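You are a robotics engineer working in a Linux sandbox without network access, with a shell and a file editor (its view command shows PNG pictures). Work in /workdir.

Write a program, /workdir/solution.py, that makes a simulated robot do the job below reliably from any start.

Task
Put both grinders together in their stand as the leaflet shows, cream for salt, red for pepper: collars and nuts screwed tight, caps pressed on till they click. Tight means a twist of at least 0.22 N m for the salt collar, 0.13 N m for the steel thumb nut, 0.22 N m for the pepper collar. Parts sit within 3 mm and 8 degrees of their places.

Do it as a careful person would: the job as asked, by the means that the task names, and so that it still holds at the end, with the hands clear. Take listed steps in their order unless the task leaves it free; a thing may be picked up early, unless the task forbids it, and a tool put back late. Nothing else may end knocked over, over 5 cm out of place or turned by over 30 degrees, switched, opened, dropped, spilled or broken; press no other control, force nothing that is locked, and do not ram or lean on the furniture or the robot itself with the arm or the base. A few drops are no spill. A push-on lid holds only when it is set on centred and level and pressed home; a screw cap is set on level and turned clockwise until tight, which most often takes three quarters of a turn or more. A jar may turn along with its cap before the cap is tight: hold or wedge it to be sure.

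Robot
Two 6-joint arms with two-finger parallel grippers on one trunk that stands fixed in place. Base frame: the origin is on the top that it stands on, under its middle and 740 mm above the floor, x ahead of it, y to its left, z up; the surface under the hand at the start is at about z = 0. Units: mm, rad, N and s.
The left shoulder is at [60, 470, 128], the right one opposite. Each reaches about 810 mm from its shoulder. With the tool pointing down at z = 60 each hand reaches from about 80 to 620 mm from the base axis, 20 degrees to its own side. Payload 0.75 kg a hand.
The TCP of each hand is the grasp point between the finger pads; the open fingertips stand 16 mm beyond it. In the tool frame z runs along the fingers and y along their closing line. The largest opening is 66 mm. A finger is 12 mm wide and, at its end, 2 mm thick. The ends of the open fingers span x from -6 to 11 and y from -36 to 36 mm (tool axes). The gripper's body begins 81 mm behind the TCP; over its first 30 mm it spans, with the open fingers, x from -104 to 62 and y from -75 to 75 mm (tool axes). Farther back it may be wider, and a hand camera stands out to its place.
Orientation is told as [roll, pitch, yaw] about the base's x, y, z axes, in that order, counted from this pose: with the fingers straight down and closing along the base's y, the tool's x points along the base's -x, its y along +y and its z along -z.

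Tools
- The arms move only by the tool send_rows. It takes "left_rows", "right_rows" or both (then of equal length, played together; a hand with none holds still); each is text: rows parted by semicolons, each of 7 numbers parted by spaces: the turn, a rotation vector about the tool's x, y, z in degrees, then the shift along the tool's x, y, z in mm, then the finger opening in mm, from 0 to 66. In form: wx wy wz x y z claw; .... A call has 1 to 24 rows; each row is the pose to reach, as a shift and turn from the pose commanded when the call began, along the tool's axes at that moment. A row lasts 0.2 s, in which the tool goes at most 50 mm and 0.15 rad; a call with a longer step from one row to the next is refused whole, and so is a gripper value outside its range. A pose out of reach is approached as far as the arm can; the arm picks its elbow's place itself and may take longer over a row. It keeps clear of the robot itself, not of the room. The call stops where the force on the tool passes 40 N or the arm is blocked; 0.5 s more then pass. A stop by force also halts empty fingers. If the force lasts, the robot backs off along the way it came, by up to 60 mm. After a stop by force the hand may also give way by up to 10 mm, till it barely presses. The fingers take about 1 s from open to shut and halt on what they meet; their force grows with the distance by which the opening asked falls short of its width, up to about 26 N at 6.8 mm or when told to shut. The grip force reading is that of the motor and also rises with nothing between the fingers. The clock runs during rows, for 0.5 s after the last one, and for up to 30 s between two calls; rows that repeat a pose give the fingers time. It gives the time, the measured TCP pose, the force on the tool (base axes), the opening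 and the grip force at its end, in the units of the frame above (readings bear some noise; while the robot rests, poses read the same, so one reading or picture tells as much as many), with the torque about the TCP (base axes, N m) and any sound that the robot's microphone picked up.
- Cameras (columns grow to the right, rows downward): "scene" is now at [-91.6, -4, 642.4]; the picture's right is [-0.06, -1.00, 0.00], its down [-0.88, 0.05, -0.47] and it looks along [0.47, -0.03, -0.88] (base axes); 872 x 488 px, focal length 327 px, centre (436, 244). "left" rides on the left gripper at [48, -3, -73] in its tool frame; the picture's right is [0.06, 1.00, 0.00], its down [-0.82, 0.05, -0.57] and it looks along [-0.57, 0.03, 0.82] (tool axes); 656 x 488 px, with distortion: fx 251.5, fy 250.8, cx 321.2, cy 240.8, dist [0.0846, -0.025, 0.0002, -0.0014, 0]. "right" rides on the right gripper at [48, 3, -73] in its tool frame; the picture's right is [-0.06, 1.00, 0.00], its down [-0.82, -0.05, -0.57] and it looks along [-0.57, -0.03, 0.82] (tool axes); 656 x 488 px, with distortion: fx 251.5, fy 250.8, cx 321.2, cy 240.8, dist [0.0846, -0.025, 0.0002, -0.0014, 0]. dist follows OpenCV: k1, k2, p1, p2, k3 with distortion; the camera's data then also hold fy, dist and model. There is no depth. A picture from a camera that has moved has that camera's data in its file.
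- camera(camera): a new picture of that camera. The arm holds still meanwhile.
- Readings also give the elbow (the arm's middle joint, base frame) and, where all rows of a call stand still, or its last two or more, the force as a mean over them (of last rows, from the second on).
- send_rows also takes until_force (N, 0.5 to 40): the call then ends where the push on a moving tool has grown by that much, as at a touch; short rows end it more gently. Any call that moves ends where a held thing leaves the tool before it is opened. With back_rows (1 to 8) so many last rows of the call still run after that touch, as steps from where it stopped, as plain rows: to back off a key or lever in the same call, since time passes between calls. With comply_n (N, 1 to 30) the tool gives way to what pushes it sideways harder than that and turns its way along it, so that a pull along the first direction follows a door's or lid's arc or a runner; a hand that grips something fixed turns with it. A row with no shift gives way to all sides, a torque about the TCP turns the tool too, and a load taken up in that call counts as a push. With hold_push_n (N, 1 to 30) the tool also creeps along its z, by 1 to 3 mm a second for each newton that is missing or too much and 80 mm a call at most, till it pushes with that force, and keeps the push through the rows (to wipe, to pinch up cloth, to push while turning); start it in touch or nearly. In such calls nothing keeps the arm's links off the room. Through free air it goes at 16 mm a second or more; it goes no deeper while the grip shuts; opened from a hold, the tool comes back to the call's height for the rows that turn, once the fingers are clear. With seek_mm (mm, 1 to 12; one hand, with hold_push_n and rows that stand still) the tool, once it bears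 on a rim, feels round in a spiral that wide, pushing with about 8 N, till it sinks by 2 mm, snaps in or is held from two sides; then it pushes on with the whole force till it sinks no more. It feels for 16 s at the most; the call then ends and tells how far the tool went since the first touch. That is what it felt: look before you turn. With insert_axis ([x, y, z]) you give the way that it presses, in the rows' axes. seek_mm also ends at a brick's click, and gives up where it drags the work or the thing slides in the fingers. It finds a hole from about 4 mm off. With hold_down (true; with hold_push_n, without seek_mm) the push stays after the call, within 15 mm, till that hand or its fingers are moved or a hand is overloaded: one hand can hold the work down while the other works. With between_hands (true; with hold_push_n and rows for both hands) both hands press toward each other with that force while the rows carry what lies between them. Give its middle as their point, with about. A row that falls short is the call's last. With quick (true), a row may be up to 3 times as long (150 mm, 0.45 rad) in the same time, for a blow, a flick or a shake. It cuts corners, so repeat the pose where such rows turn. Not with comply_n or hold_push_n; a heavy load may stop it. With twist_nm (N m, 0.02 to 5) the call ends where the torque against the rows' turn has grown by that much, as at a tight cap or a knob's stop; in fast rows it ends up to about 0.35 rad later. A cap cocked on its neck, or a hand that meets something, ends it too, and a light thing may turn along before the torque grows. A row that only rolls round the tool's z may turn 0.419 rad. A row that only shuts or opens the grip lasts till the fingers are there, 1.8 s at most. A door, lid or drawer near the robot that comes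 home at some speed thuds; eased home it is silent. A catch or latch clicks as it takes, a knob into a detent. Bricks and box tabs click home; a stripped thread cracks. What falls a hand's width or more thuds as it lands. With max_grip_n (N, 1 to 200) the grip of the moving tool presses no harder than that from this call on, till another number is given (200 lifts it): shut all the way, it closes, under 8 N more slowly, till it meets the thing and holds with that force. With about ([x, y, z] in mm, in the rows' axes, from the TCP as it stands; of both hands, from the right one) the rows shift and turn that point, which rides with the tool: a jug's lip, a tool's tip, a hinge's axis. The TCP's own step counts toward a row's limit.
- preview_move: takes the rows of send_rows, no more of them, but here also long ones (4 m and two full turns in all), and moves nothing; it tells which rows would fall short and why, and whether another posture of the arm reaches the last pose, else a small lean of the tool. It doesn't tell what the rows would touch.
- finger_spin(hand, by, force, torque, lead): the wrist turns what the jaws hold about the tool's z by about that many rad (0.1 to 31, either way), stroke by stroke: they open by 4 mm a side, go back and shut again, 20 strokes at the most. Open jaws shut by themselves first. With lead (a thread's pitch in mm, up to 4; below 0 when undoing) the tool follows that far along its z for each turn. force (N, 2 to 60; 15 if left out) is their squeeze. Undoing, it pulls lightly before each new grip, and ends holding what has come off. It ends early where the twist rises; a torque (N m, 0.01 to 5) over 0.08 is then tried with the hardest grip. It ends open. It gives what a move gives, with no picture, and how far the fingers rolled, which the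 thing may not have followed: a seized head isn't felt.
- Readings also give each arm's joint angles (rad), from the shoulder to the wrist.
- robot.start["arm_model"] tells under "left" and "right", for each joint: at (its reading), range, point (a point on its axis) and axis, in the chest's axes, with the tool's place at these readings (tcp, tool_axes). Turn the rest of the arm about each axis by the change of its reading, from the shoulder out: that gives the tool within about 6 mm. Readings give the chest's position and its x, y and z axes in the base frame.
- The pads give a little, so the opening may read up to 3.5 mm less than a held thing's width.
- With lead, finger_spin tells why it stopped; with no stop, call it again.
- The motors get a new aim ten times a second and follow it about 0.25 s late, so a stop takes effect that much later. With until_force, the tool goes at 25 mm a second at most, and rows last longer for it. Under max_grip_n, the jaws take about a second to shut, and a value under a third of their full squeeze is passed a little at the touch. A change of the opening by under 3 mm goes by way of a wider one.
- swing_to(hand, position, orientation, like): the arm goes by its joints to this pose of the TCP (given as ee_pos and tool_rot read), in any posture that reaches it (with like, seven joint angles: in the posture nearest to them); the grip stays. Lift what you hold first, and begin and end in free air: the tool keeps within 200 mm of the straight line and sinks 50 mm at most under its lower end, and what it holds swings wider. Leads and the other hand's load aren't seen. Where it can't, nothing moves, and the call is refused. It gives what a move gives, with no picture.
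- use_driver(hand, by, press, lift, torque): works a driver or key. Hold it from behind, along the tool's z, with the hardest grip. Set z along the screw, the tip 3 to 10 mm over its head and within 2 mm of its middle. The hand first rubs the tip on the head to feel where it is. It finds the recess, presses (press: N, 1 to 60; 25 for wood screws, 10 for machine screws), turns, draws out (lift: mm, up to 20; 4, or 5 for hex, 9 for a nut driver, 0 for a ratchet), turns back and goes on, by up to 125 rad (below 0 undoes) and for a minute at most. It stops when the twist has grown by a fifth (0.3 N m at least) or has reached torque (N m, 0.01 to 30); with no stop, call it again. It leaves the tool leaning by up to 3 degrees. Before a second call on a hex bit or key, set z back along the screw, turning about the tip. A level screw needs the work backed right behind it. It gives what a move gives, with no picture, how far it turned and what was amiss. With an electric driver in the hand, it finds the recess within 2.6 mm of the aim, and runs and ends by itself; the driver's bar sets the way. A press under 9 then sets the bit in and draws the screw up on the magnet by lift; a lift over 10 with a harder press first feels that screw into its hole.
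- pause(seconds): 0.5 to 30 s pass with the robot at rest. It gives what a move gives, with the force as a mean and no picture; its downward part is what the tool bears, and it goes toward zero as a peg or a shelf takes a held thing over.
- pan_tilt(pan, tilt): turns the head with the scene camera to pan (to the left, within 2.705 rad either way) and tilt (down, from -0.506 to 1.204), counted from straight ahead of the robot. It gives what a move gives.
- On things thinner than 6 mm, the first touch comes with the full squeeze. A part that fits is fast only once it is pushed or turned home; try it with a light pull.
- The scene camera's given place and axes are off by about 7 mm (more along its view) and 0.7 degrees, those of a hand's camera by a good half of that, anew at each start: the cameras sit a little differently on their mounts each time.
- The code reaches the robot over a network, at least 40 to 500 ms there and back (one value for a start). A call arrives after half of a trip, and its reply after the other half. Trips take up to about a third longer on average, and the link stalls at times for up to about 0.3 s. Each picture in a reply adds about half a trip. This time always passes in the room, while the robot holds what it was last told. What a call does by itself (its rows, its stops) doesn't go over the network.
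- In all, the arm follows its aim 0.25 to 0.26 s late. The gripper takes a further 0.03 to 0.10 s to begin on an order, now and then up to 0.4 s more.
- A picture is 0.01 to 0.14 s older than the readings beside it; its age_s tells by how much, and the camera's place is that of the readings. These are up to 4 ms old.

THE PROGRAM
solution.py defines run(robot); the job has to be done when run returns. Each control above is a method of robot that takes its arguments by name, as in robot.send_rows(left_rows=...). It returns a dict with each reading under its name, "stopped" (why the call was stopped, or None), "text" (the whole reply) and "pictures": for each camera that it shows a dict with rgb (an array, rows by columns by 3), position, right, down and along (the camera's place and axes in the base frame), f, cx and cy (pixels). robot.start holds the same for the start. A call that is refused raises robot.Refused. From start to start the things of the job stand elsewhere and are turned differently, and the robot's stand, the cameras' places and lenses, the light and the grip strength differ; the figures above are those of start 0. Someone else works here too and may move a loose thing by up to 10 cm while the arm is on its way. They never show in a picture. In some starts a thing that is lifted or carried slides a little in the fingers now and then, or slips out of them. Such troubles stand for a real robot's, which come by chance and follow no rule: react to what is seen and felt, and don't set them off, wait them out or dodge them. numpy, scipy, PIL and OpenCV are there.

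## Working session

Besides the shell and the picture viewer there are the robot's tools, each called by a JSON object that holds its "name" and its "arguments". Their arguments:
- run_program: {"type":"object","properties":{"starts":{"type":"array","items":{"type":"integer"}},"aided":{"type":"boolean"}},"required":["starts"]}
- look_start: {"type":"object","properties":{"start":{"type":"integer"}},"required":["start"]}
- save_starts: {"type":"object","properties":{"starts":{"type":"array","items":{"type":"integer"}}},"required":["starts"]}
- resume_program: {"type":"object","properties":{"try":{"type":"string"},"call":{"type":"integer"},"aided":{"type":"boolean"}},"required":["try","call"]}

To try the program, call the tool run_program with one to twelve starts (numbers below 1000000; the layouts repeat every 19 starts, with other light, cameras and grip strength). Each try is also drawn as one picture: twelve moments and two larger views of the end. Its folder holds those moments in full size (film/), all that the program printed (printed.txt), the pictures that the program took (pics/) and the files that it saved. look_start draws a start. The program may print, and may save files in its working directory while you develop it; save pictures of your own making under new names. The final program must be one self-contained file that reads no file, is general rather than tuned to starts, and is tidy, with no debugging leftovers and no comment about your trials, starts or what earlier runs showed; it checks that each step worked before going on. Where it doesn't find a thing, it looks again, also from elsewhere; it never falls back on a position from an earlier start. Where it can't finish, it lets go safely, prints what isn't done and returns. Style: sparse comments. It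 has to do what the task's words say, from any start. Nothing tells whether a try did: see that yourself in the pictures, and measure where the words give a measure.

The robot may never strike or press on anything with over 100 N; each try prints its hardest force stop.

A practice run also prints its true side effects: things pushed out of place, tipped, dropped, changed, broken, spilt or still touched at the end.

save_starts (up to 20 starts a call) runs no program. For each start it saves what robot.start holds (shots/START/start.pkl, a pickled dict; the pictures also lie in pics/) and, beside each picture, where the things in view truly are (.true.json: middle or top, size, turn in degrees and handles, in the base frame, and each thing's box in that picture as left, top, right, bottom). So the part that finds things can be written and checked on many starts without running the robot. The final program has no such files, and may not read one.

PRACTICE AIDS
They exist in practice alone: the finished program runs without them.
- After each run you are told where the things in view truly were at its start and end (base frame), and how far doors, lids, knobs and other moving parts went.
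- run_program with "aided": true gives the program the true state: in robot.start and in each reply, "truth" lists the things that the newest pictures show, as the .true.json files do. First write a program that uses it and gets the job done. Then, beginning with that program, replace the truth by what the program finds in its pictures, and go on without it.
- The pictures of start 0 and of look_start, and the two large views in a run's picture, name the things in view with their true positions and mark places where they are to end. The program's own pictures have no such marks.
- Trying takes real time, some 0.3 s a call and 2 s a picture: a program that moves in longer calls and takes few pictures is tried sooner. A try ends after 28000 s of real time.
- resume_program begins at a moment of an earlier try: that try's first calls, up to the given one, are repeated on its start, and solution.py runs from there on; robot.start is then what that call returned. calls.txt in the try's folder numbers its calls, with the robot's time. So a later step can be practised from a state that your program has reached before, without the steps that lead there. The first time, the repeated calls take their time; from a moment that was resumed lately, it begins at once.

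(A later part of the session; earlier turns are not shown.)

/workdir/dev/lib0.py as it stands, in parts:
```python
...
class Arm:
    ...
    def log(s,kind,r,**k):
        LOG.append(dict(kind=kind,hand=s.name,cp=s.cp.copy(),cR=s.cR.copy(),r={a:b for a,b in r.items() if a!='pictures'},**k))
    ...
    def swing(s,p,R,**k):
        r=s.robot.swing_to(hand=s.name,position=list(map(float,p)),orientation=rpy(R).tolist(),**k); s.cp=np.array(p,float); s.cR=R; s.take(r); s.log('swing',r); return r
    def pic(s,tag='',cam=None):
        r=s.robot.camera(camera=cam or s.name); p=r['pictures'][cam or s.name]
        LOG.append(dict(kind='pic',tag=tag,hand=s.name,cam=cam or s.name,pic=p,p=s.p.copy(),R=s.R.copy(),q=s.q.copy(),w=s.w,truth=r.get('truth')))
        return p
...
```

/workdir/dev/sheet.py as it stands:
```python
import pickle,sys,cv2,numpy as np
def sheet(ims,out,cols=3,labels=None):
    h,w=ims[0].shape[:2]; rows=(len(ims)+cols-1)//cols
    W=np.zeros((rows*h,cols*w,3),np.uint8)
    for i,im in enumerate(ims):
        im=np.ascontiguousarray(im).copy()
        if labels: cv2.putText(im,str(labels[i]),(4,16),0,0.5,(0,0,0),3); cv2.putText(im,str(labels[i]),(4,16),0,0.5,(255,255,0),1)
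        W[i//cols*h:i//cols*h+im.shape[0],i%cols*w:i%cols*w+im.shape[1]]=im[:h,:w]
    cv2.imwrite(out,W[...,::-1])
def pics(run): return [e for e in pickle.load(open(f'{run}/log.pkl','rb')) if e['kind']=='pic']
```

View /workdir/pics/a.png

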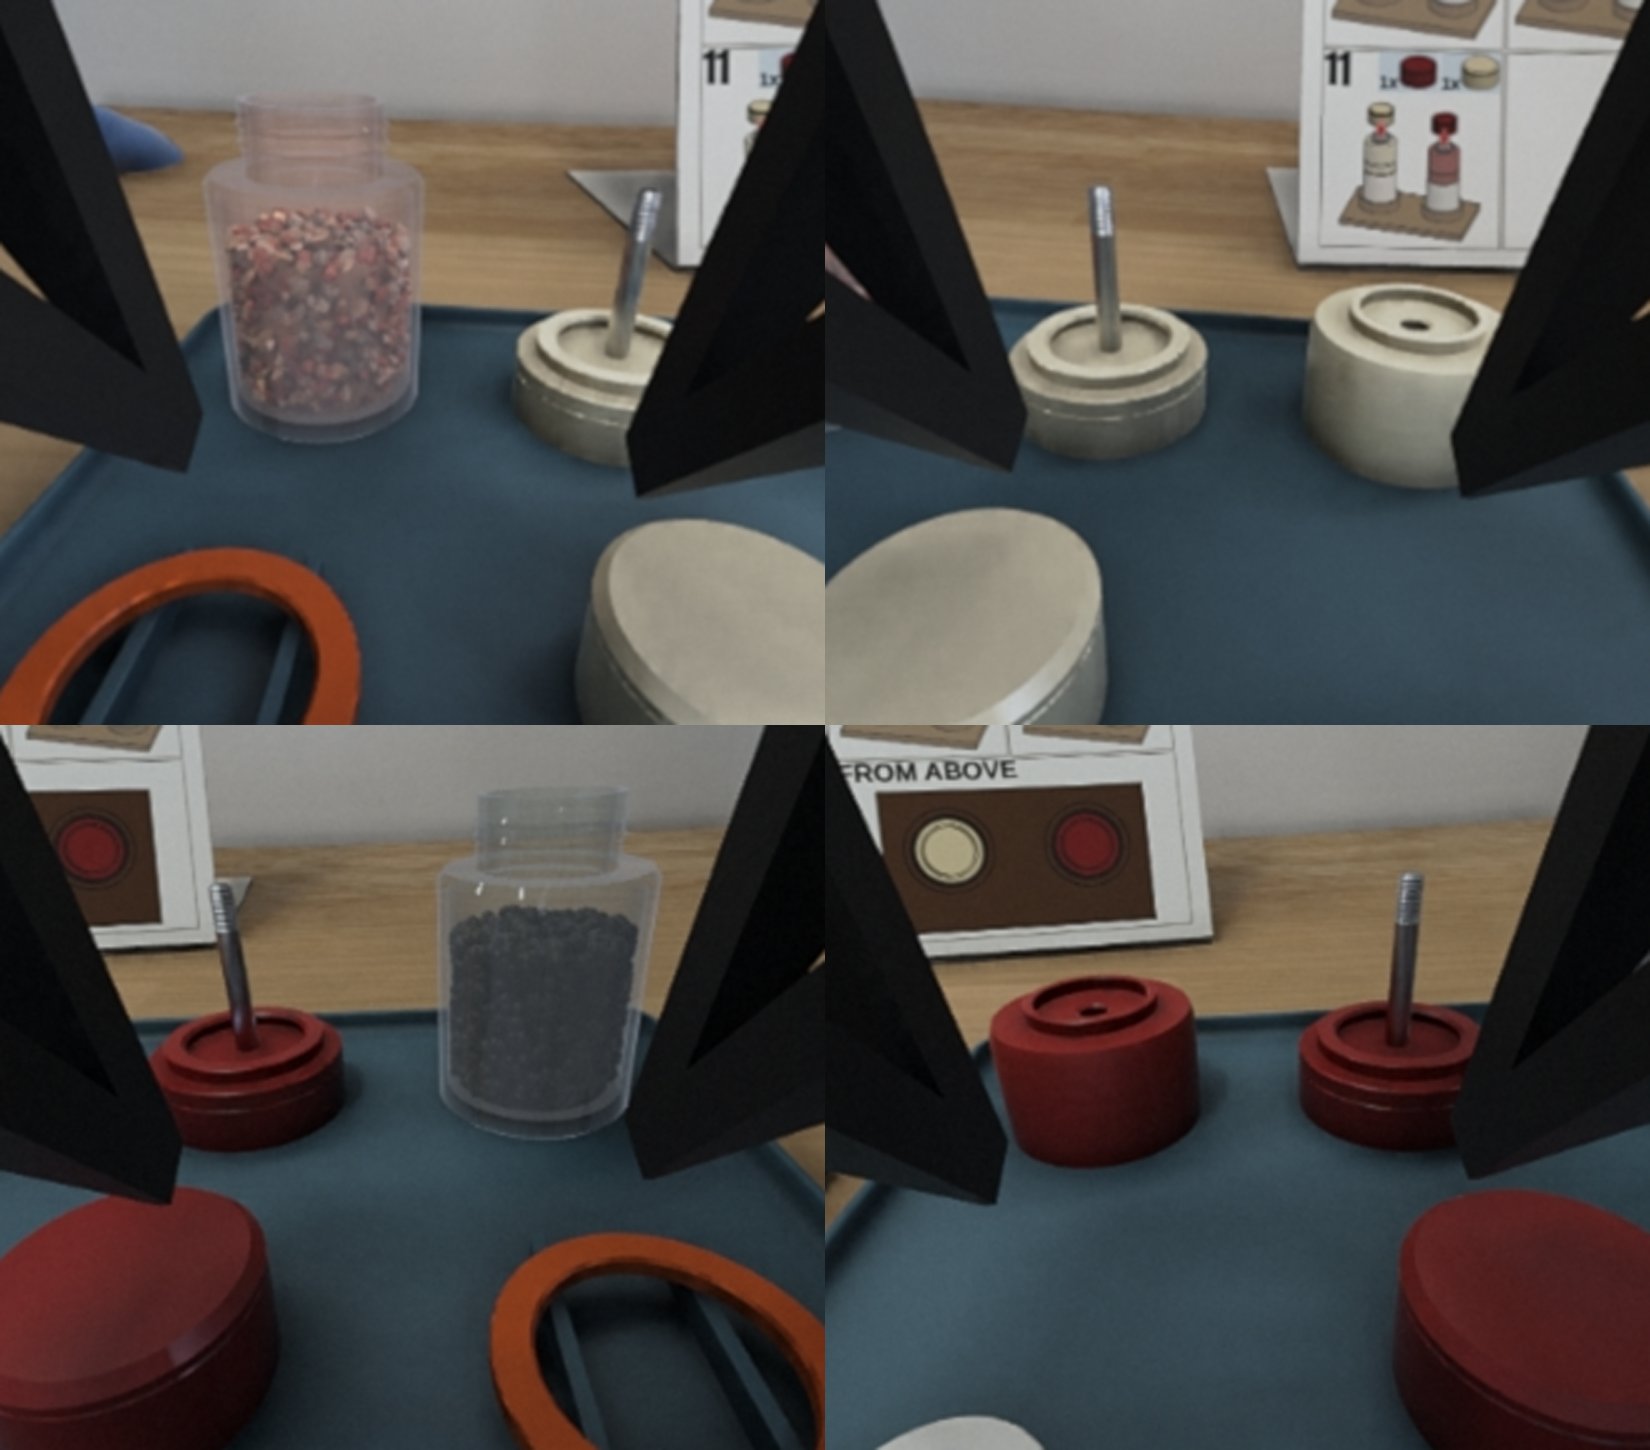

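View /workdir/pics/b.png

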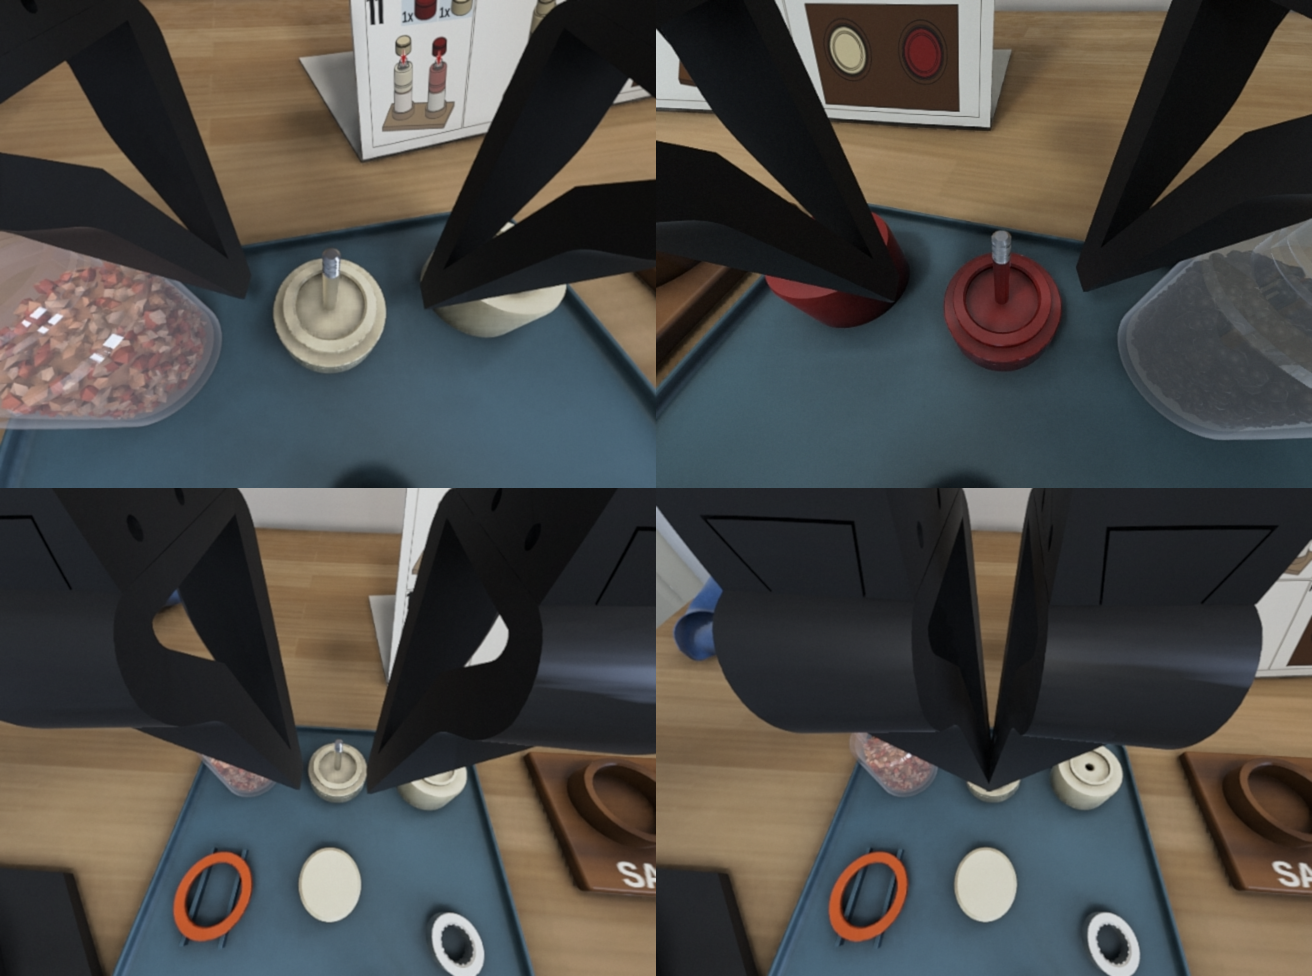

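```bash
cd /workdir; cat >> dev/sheet.py <<'EOF'
def zoom(im,x0,y0,x1,y1,s,gamma=1.0,grid=0):
    c=cv2.resize(im[y0:y1,x0:x1],None,fx=s,fy=s,interpolation=cv2.INTER_CUBIC)
    c=(255*(c/255.)**gamma).astype(np.uint8)
    if grid:
        for x in range(-(-x0//grid)*grid,x1,grid):
            u=int((x-x0+.5)*s); c[::4,u]=(0,255,255); cv2.putText(c,str(x),(u+2,c.shape[0]-4),0,0.4,(0,255,0),1)
        for y in range(-(-y0//grid)*grid,y1,grid):
            v=int((y-y0+.5)*s); c[v,::4]=(0,255,255); cv2.putText(c,str(y),(2,v-2),0,0.4,(0,255,0),1)
    return c
EOF
python3 -c "
import sys; sys.path.insert(0,'dev')
from sheet import *
P=pics('runs/005_start9')
S=[e for e in P if e['tag'].startswith('open')]
print([(e['tag'],e['w']) for e in S])
sheet([zoom(e['pic']['rgb'],200,150,460,270,4,0.6,20) for e in S[:4]],'pics/a.png',2)
sheet([zoom(e['pic']['rgb'],0,100,656,488,1.4,0.5,50) for e in S[:4]],'pics/b.png',2)
"
```

```text
[('open66', 66.0), ('open45', 45.1), ('open25', 25.0), ('open10', 10.1), ('open0', 0.0), ('open66', 66.0), ('open45', 45.1), ('open25', 25.0), ('open10', 10.1), ('open0', 0.0)]
```

View /workdir/pics/a.png

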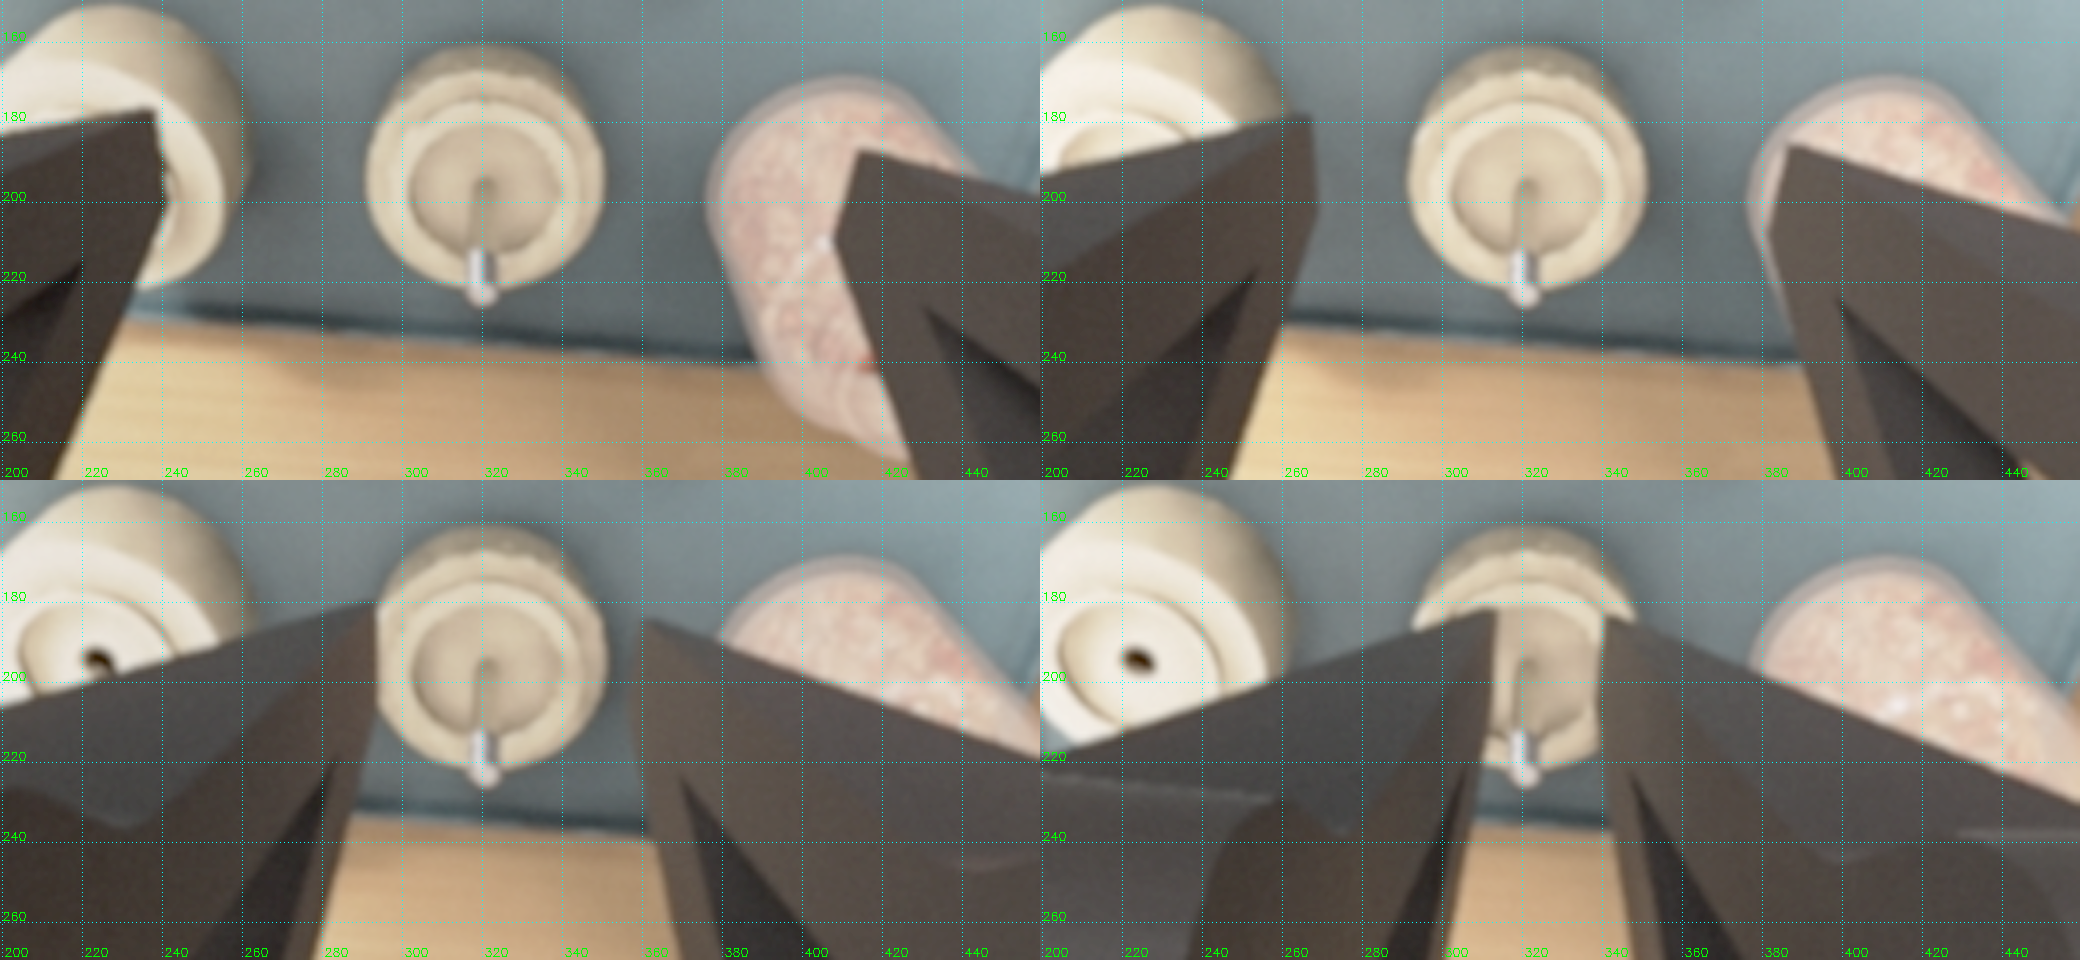

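View /workdir/pics/b.png

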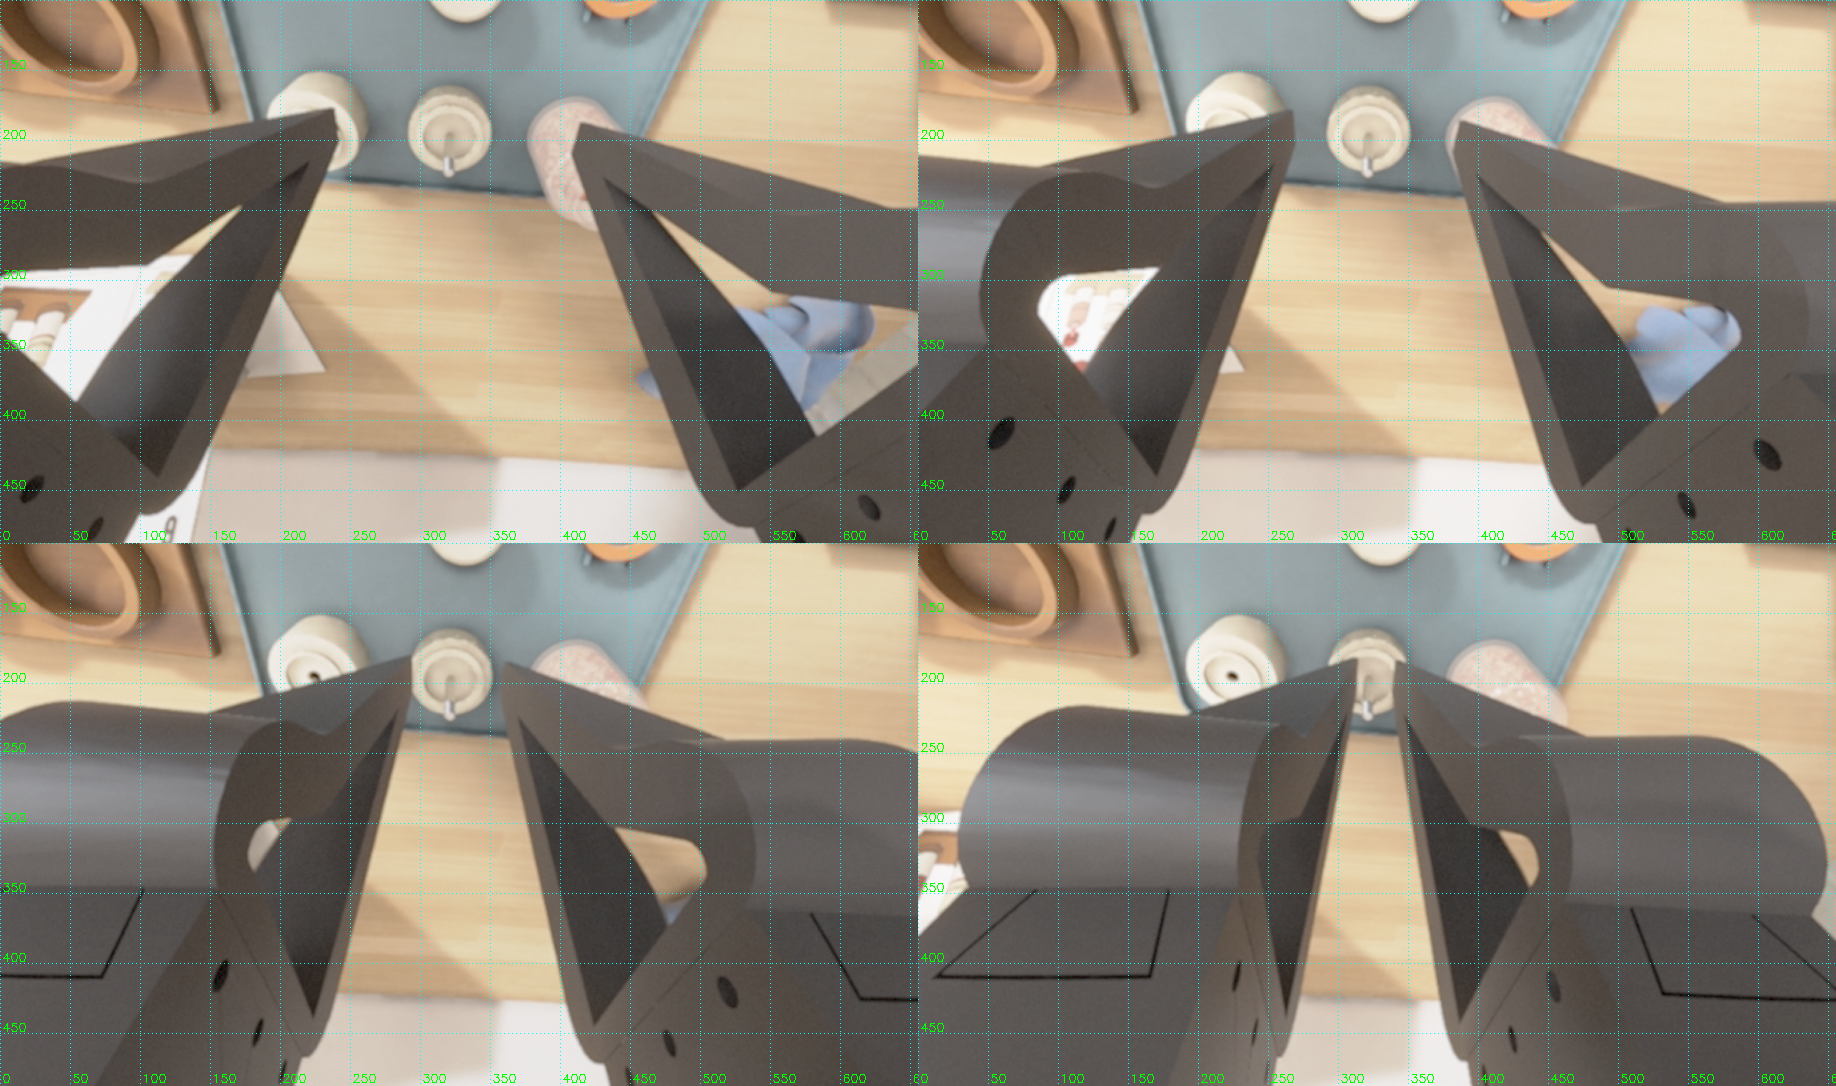

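```bash
cd /workdir; cat > dev/v0.py <<'EOF'
import numpy as np, cv2, pickle, sys
from scipy.spatial.transform import Rotation as Rot
np.set_printoptions(precision=2,suppress=True,linewidth=170)
R0=np.diag([-1.,1,-1])
def rpy(R): return Rot.from_matrix(R@R0).as_euler('xyz')
def mat(r): return Rot.from_euler('xyz',r).as_matrix()@R0
def rv(w): return Rot.from_rotvec(w).as_matrix()
def logr(R): return Rot.from_matrix(R).as_rotvec()
class View:
    def __init__(s,pic):
        s.rgb=pic['rgb']; s.img=cv2.GaussianBlur(pic['rgb'].astype(np.float32),(0,0),0.6)
        s.R=Rot.from_matrix(np.c_[pic['right'],pic['down'],pic['along']]).as_matrix(); s.t=np.array(pic['position'],float)
        s.K=np.array([[pic['f'],0,pic['cx']],[0,pic.get('fy',pic['f']),pic['cy']],[0,0,1]]); s.dist=np.array(pic.get('dist',np.zeros(5)),float)
        s.mask=np.zeros(s.rgb.shape[:2],np.uint8)
    def pix(s,c):
        z=np.maximum(c[...,2],1.); x=c[...,0]/z; y=c[...,1]/z; r2=x*x+y*y
        k1,k2,p1,p2,k3=s.dist; rr=np.minimum(r2,2.8); d=1+rr*(k1+rr*(k2+rr*k3))
        return np.stack([s.K[0,0]*(x*d+2*p1*x*y+p2*(rr+2*x*x))+s.K[0,2],s.K[1,1]*(y*d+p1*(rr+2*y*y)+2*p2*x*y)+s.K[1,2]],-1)
    def project(s,P): return s.pix((P-s.t)@s.R)
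    def ray(s,uv):
        n=cv2.undistortPointsIter(np.array(uv,float).reshape(-1,1,2),s.K,s.dist,None,None,(3,30,1e-6)).reshape(-1,2)
        return np.c_[n,np.ones(len(n))]@s.R.T
    def free(s,uv,m=4):
        h,w=s.mask.shape; ok=(uv[...,0]>m)&(uv[...,0]<w-1-m)&(uv[...,1]>m)&(uv[...,1]<h-1-m)
        return ok&(s.mask[np.clip(uv[...,1],0,h-1).astype(int),np.clip(uv[...,0],0,w-1).astype(int)]==0)
    def sample(s,uv,img=None):
        uv=uv.astype(np.float32); return cv2.remap(s.img if img is None else img,uv[...,0],uv[...,1],cv2.INTER_LINEAR,borderMode=cv2.BORDER_REPLICATE)
    def edges(s,P,T,reach):
        uv=s.project(P); t=s.project(P+0.05*T)-uv; t/=np.linalg.norm(t,axis=1)[:,None]+1e-9; n=np.c_[t[:,1],-t[:,0]]
        o=np.arange(-reach-1.5,reach+1.6,0.5); base=uv[:,None]+o[:,None]*n[:,None]
        prof=sum(s.sample(base+k*t[:,None]) for k in (-1.2,0,1.2))/3
        g=np.linalg.norm(prof[:,4:]-prof[:,:-4],axis=2)/2; o=o[2:-2]
        peak=(g[:,1:-1]>=g[:,:-2])&(g[:,1:-1]>g[:,2:])
        k=np.argmax(peak*g[:,1:-1]*np.exp(-.5*(o[1:-1]/(0.7*reach))**2),1)+1; i=np.arange(len(k))
        a,b,c=g[i,k-1],g[i,k],g[i,k+1]
        off=o[k]+np.clip(0.25*(a-c)/np.minimum(a-2*b+c,-1e-6),-.5,.5)
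        J=np.stack([((s.project(P+0.05*e)-uv)*n).sum(1)/0.05 for e in np.eye(3)],1)
        return off,b*peak.any(1),J,uv,n
def hidden(P,eye,solids):
    hid=np.zeros(len(P),bool); D=eye-P
    for pos,ax,ri,ro,z0,z1 in solids:
        Q=P-pos; qz=Q@ax; dz=D@ax; dz=np.where(abs(dz)<1e-6,1e-6,dz); Qr=Q-qz[:,None]*ax; Dr=D-dz[:,None]*ax
        ta,tb=(z0+.4-qz)/dz,(z1-.4-qz)/dz; t0=np.maximum(np.minimum(ta,tb),0); t1=np.minimum(np.maximum(ta,tb),1)
        a=(Dr*Dr).sum(1)+1e-9; b=(Qr*Dr).sum(1); c=(Qr*Qr).sum(1); f=lambda t:(a*t+2*b)*t+c
        hid|=(t1>t0)&(f(np.clip(-b/a,t0,t1))<(ro-.4)**2)&(np.maximum(f(t0),f(t1))>(ri+.4*(ri>0))**2)
    return hid
EOF
cat > dev/fing.py <<'EOF'
from v0 import *
from sheet import *
from scipy.optimize import least_squares
P=pics('runs/005_start9')
for h in ('left','right'):
    Ms=[(e['R'].T@View(e['pic']).R,e['R'].T@(e['pic']['position']-e['p'])) for e in P if e['cam']==h]
    print(h,np.mean([m[1] for m in Ms],0),np.std([m[1] for m in Ms],0),np.round(np.mean([m[0] for m in Ms],0),4).tolist())
e=P[1]; v=View(e['pic']); v.R=e['R'].T@v.R; v.t=e['R'].T@(v.t-e['p'])
obs={'A':[(66,-1,237.5,176),(66,1,414,186.5),(45.1,-1,267,178),(45.1,1,386,185),(25,-1,294,179.5),(25,1,360.5,183.5),(10.1,-1,313.5,181),(10.1,1,340.5,182.5)],
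'B':[(66,-1,241.7,199),(66,1,408,209.5),(45.1,-1,269,201),(45.1,1,381.5,208)],
'in':[(66,-1,114,440),(66,1,527,450),(45.1,-1,171,440),(45.1,1,473,448),(25,-1,224,439),(25,1,424,444)],
'cyl':[(10.1,-1,105,216),(10.1,1,558,238),(25,-1,45,213),(25,1,618,240)]}
def res(x):
    r=[]
    for i,(k,o) in enumerate(obs.items()):
        X=x[1+3*i:4+3*i]
        for w,s,u,vv in o: r+=list((v.project(np.array([X[0],x[0]+s*(X[1]+w/2),X[2]]))-[u,vv])*(1 if i<2 else .2))
    return r
s=least_squares(res,[0,6,0,16,-6,0,16,0,2,-30,20,20,-50]); print(s.x,np.std(s.fun))
EOF
PYTHONPATH=dev python3 dev/fing.py
python3 -c "
import sys; sys.path.insert(0,'dev')
from v0 import *
for s in range(0,19,3):
    d=pickle.load(open(f'shots/{s}/start.pkl','rb'))
    for h in ('left','right'):
        p=d['pictures'][h]; R=mat(d[h+'_tool_rot']); print(s,h,p['f'],p['fy'],p['cx'],p['cy'],np.round(p['dist'],4).tolist(),R.T@(p['position']-d[h+'_ee_pos']),R.T@p['along'])
"
```

```text
0 left 251.5 250.8 321.2 240.8 [0.0846, -0.025, 0.0002, -0.0014, 0.0] [ 47.49  -3.71 -73.53] [-0.57  0.04  0.82]
0 right 251.5 250.8 321.2 240.8 [0.0846, -0.025, 0.0002, -0.0014, 0.0] [ 47.56   2.54 -72.06] [-0.57 -0.03  0.82]
3 left 251.5 250.8 321.2 240.8 [0.0846, -0.025, 0.0002, -0.0014, 0.0] [ 48.13  -2.1  -73.24] [-0.57  0.03  0.82]
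3 right 251.5 250.8 321.2 240.8 [0.0846, -0.025, 0.0002, -0.0014, 0.0] [ 47.76   3.49 -72.13] [-0.57 -0.03  0.82]
6 left 251.5 250.8 321.2 240.8 [0.0846, -0.025, 0.0002, -0.0014, 0.0] [ 46.93  -2.75 -73.46] [-0.57  0.03  0.82]
6 right 251.5 250.8 321.2 240.8 [0.0846, -0.025, 0.0002, -0.0014, 0.0] [ 47.2    2.69 -72.61] [-0.57 -0.03  0.82]
9 left 251.5 250.8 321.2 240.8 [0.0846, -0.025, 0.0002, -0.0014, 0.0] [ 48.95  -2.61 -73.81] [-0.57  0.03  0.82]
9 right 251.5 250.8 321.2 240.8 [0.0846, -0.025, 0.0002, -0.0014, 0.0] [ 48.08   3.19 -71.91] [-0.57 -0.03  0.82]
12 left 251.5 250.8 321.2 240.8 [0.0846, -0.025, 0.0002, -0.0014, 0.0] [ 48.48  -2.35 -73.64] [-0.57  0.03  0.82]
12 right 251.5 250.8 321.2 240.8 [0.0846, -0.025, 0.0002, -0.0014, 0.0] [ 48.29   2.88 -72.5 ] [-0.57 -0.03  0.82]
15 left 251.5 250.8 321.2 240.8 [0.0846, -0.025, 0.0002, -0.0014, 0.0] [ 48.19  -3.31 -73.54] [-0.58  0.03  0.82]
15 right 251.5 250.8 321.2 240.8 [0.0846, -0.025, 0.0002, -0.0014, 0.0] [ 47.77   2.43 -72.45] [-0.57 -0.04  0.82]
18 left 251.5 250.8 321.2 240.8 [0.0846, -0.025, 0.0002, -0.0014, 0.0] [ 47.2   -2.95 -73.93] [-0.57  0.03  0.82]
18 right 251.5 250.8 321.2 240.8 [0.0846, -0.025, 0.0002, -0.0014, 0.0] [ 47.49   2.6  -72.11] [-0.57 -0.03  0.82]Traceback (most recent call last):
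  File "/workdir/dev/fing.py", line 1, in <module>
    from v0 import *
  File "/workdir/dev/v0.py", line 1, in <module>
    import numpy as np, cv2, pickle, sys
ModuleNotFoundError: No module named 'cv2'
```

```bash
cd /workdir; python3 dev/fing.py; python3 -c "
import sys; sys.path.insert(0,'dev')
from sheet import *
ims=[]
for s in range(0,12):
    d=pickle.load(open(f'shots/{s}/start.pkl','rb'))
    ims.append(zoom(d['pictures']['left']['rgb'],210,160,440,230,2.5,0.6,20))
sheet(ims,'pics/a.png',3)
"
```

```text
left [ 48.59  -2.81 -73.36] [0.52 0.48 0.37] [[0.058, -0.8167, -0.5742], [0.9983, 0.0475, 0.0334], [-0.0001, -0.5751, 0.8181]]
right [ 47.89   3.25 -71.94] [0.54 0.46 0.36] [[-0.0608, -0.8166, -0.574], [0.9981, -0.0498, -0.0349], [-0.0, -0.575, 0.8181]]
[  1.75  12.17   0.04  17.33   3.7   -0.63  15.12 -13.22   6.9  -54.11  28.06  28.85 -40.7 ] 0.38111116450797655
```

View /workdir/pics/a.png

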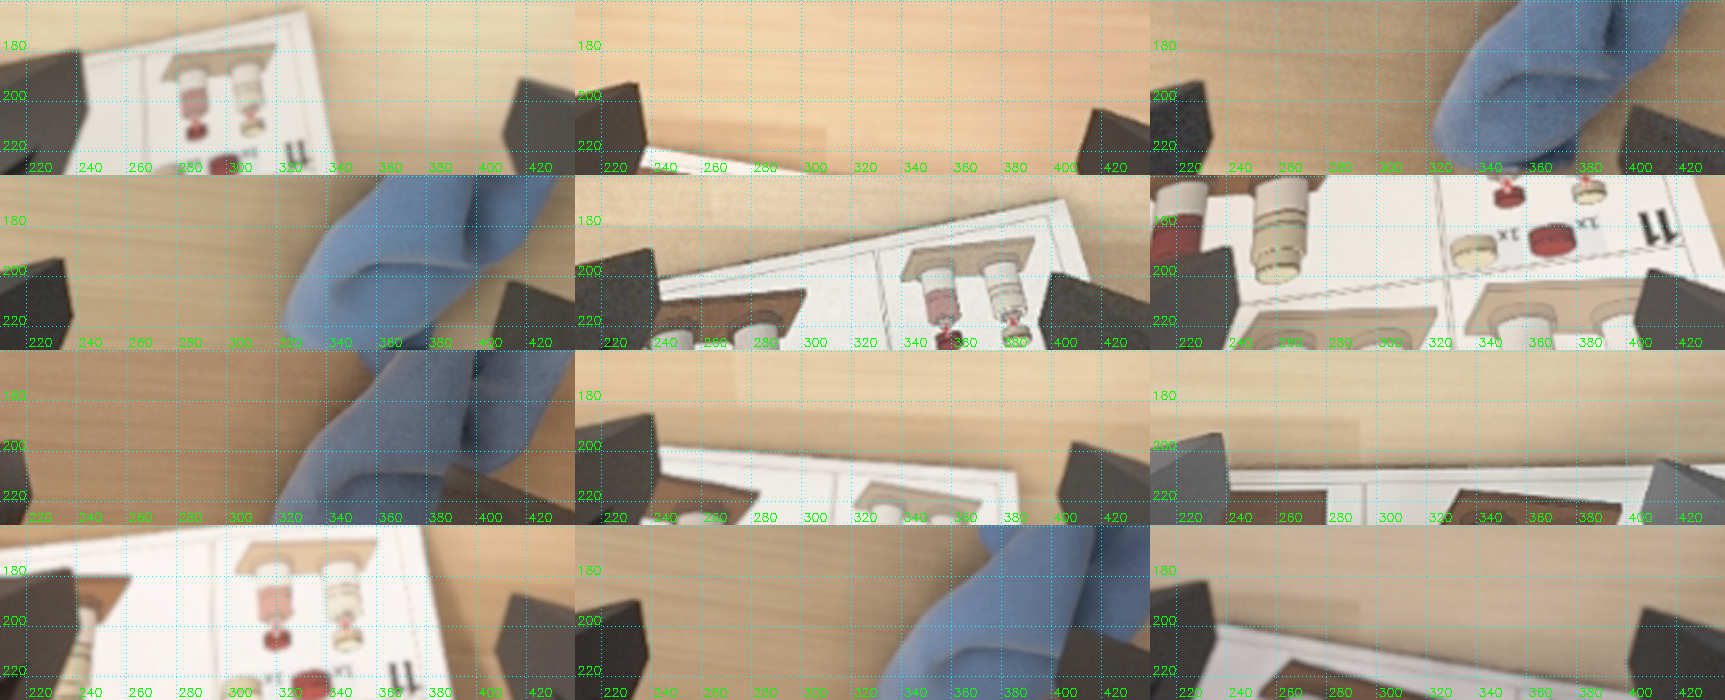

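```bash
cd /workdir; cat > dev/fing2.py <<'EOF'
from v0 import *
from sheet import *
import scipy.sparse as sp
NOM={'left':(np.array([48,-3,-73.]),Rot.from_matrix([[0.058,-0.8167,-0.5742],[0.9983,0.0475,0.0334],[-0.0001,-0.5751,0.8181]]).as_matrix()),
'right':(np.array([48,3,-72.3]),Rot.from_matrix([[-0.0608,-0.8166,-0.574],[0.9981,-0.0498,-0.0349],[0,-0.575,0.8181]]).as_matrix())}
cams=[]
for r in (9,1,17):
    P=pics(f'runs/005_start{r}')
    for h in NOM: cams.append(dict(h=h,ims=[(View(e['pic']),e['w']) for e in P if e['cam']==h and e['tag'] in('open66','open45','open25','open10')],d=np.zeros(6)))
for s in range(19):
    d=pickle.load(open(f'shots/{s}/start.pkl','rb'))
    for h in NOM: cams.append(dict(h=h,ims=[(View(d['pictures'][h]),66.)],d=np.zeros(6)))
F=np.array([[8.,0,16],[-.5,0,14.5],[-17,2,-45],[16,24,-25]])  # A B C D
v=cams[0]['ims'][0][0]; v.t,v.R=NOM['left']; v.t=v.t+[-4.2,-1.75,-1.3]
def tri(o):
    from scipy.optimize import least_squares
    return least_squares(lambda X:np.ravel([v.project(np.array([X[0],s*(X[1]+w/2),X[2]]))-[a,b] for w,s,a,b in o]),[0,3,-20.]).x
F[2]=tri([(66,-1,157,400),(66,1,486,410),(25,-1,243,400),(25,1,404,404)])
F[3]=tri([(66,-1,20,215),(66,1,632,247),(45.1,-1,85,219),(45.1,1,571,244),(25,-1,151,222),(25,1,512,241)]); print(F)
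def pts(w):
    out=[]
    for s in (-1,1):
        G=F*[1,s,1]+[0,s*w/2,0]
        for a,b,ts in ((0,1,np.linspace(.2,.8,8)),(1,2,np.linspace(.05,.9,30)),(0,3,np.linspace(.05,.85,20))):
            for t in ts:
                W=np.zeros((4,3)); W[a]=(1-t)*np.array([1,s,1]); W[b]=t*np.array([1,s,1])
                out.append((G[a]*(1-t)+G[b]*t,(G[b]-G[a])/np.linalg.norm(G[b]-G[a]),W))
    return [np.array(x) for x in zip(*out)]
def setv(c,v): v.t=NOM[c['h']][0]+c['d'][:3]; v.R=rv(c['d'][3:])@NOM[c['h']][1]
for c in cams:
    v,w=c['ims'][0]; P,T,W=pts(w); setv(c,v); best=(-1e9,0)
    g=np.log(v.img.sum(2)+30)
    uv=v.project(P); t=v.project(P+.05*T)-uv; t/=np.linalg.norm(t,axis=1)[:,None]; n=np.c_[t[:,1],-t[:,0]]
    sg=np.tile(np.r_[np.ones(38),-np.ones(20)],2)*np.repeat([1,-1],58)
    D=np.stack(np.meshgrid(*[np.arange(-9,9.1,.75)]*3),-1).reshape(-1,3)
    U=v.project(P[None]-D[:,None]); sc=(np.clip((v.sample(U+1.5*n,g)-v.sample(U-1.5*n,g))*sg,-.3,.3)).mean(1)
    c['d'][:3]=D[sc.argmax()]
for reach in (4,3,2,2,1.5,1.5,1.5):
    N=12+6*len(cams); H=np.zeros((N,N)); b=np.zeros(N); allr=[]
    for i,c in enumerate(cams):
        for v,w in c['ims']:
            setv(c,v); P,T,W=pts(w); off,g,J,uv,n=v.edges(P,T,reach)
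            A=np.zeros((len(P),N)); A[:,:12]=(W*J[:,None]).reshape(-1,12); A[:,12+6*i:15+6*i]=-J; A[:,15+6*i:18+6*i]=-np.cross(P-v.t,J)
            wt=np.minimum(g/6,1)/(1+(off/(reach/4))**2)*v.free(uv)/.5**2; H+=A.T@(A*wt[:,None]); b+=A.T@(wt*off); allr+=list(off)
        pr=np.r_[[1/2.5**2]*3,[1/.005**2]*3]; k=slice(12+6*i,18+6*i); H[k,k]+=np.diag(pr); b[k]-=pr*c['d']
    pr=np.ones(12)*.01; pr[[8,11]]=100; H[:12,:12]+=np.diag(pr)
    x=np.linalg.solve(H,b); F+=x[:12].reshape(4,3)
    for i,c in enumerate(cams): c['d']+=x[12+6*i:18+6*i]
    print(reach,np.median(np.abs(allr)),F.ravel())
D=np.array([c['d'] for c in cams]); D[:,3:]*=57.3
print(D[:6]); print(D[6::2].mean(0),D[6::2].std(0),D[7::2].mean(0),D[7::2].std(0)); print(D[6+18:6+20],D[8:10],D[40:42])
ims=[]
for c,k in ((cams[0],0),(cams[0],3),(cams[3],1),(cams[20],0)):
    v,w=c['ims'][k]; im=cv2.resize(v.rgb,None,fx=1.5,fy=1.5)
    for u in v.project(pts(w)[0]): cv2.circle(im,tuple(((u+.5)*1.5).astype(int)),1,(0,255,0),-1)
    ims.append(im[150:])
sheet(ims,'pics/a.png',2)
P=pics('runs/005_start9')
for e in P[1:10]: print(e['p'],e['pic']['position'],e['R'].T@(e['pic']['position']-e['p']))
EOF
python3 dev/fing2.py
```

```text
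[[  8.     0.    16.  ]
 [ -0.5    0.    14.5 ]
 [-26.12   7.41 -44.53]
 [ 18.11  20.93 -34.6 ]]
4 1.081143207848072 [  8.06   0.22  17.69  -1.76  -0.18  16.1  -25.41   6.73 -44.53  17.97  24.61 -34.6 ]
3 0.14368770271539688 [  8.14   0.22  17.52  -1.77  -0.16  16.41 -24.52   6.3  -44.53  17.92  24.98 -34.6 ]
2 0.09706241264939308 [  8.15   0.22  17.51  -1.78  -0.15  16.44 -24.43   6.25 -44.53  17.93  25.   -34.6 ]
2 0.09258301556110382 [  8.16   0.23  17.51  -1.78  -0.15  16.46 -24.4    6.24 -44.53  17.93  25.01 -34.6 ]
1.5 0.09094380587339401 [  8.16   0.23  17.51  -1.79  -0.14  16.47 -24.4    6.24 -44.53  17.94  24.99 -34.6 ]
1.5 0.09054461866617203 [  8.16   0.23  17.52  -1.79  -0.14  16.47 -24.4    6.24 -44.53  17.95  24.98 -34.6 ]
1.5 0.08944159746170044 [  8.16   0.23  17.52  -1.79  -0.14  16.47 -24.4    6.24 -44.53  17.95  24.97 -34.6 ]
[[-3.53 -1.54 -1.16 -0.02  0.06 -0.09]
 [-1.52  3.52  3.13 -0.05 -0.15  0.23]
 [ 0.23 -1.7   5.42 -0.09 -0.16 -0.14]
 [ 1.1  -0.36  3.67  0.14 -0.19 -0.12]
 [-3.8   0.35  1.08 -0.1   0.15  0.07]
 [-2.66 -1.23  6.29 -0.11 -0.38 -0.24]]
[ 0.83 -0.68 -0.77 -0.17  0.01 -0.24] [2.64 2.6  3.75 0.17 0.16 0.2 ] [-0.3  -0.11 -0.2   0.08  0.03 -0.13] [2.87 2.11 3.53 0.24 0.25 0.21]
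[[-3.68 -1.57 -1.34 -0.01  0.2  -0.11]
 [-1.66  3.44  3.17 -0.08 -0.03  0.19]] [[ 0.14 -1.8   5.35 -0.13 -0.05 -0.17]
 [ 1.   -0.32  3.7   0.16 -0.09 -0.11]] [[-3.87  0.18  1.08 -0.19  0.2   0.03]
 [-2.79 -1.2   6.34 -0.11 -0.28 -0.24]]
[200.1 242.1 146.4] [151.7 238.5 220.1] [ 48.56  -2.55 -73.64]
[199.9 241.8 146.6] [151.4 238.3 220.2] [ 48.66  -2.69 -73.53]
[199.9 241.7 146.6] [151.4 238.2 220.2] [ 48.66  -2.69 -73.53]
[199.9 241.7 146.5] [151.4 238.2 220.2] [ 48.66  -2.45 -73.63]
[199.8 241.8 146.5] [151.4 238.1 220.2] [ 48.57  -2.65 -73.64]
[176.2 138.3 131.8] [138.8 101.4 202.3] [ 48.04  -2.11 -73.61]
[217.9 196.3 157.7] [172.6 181.1 231.8] [ 48.47  -1.76 -73.63]
[153.7 158.7 147.6] [105.7 159.6 221.5] [ 48.41  -3.79 -73.54]
[136.6 214.2 174.9] [109.5 217.2 259.1] [ 49.44  -2.5  -73.36]
```

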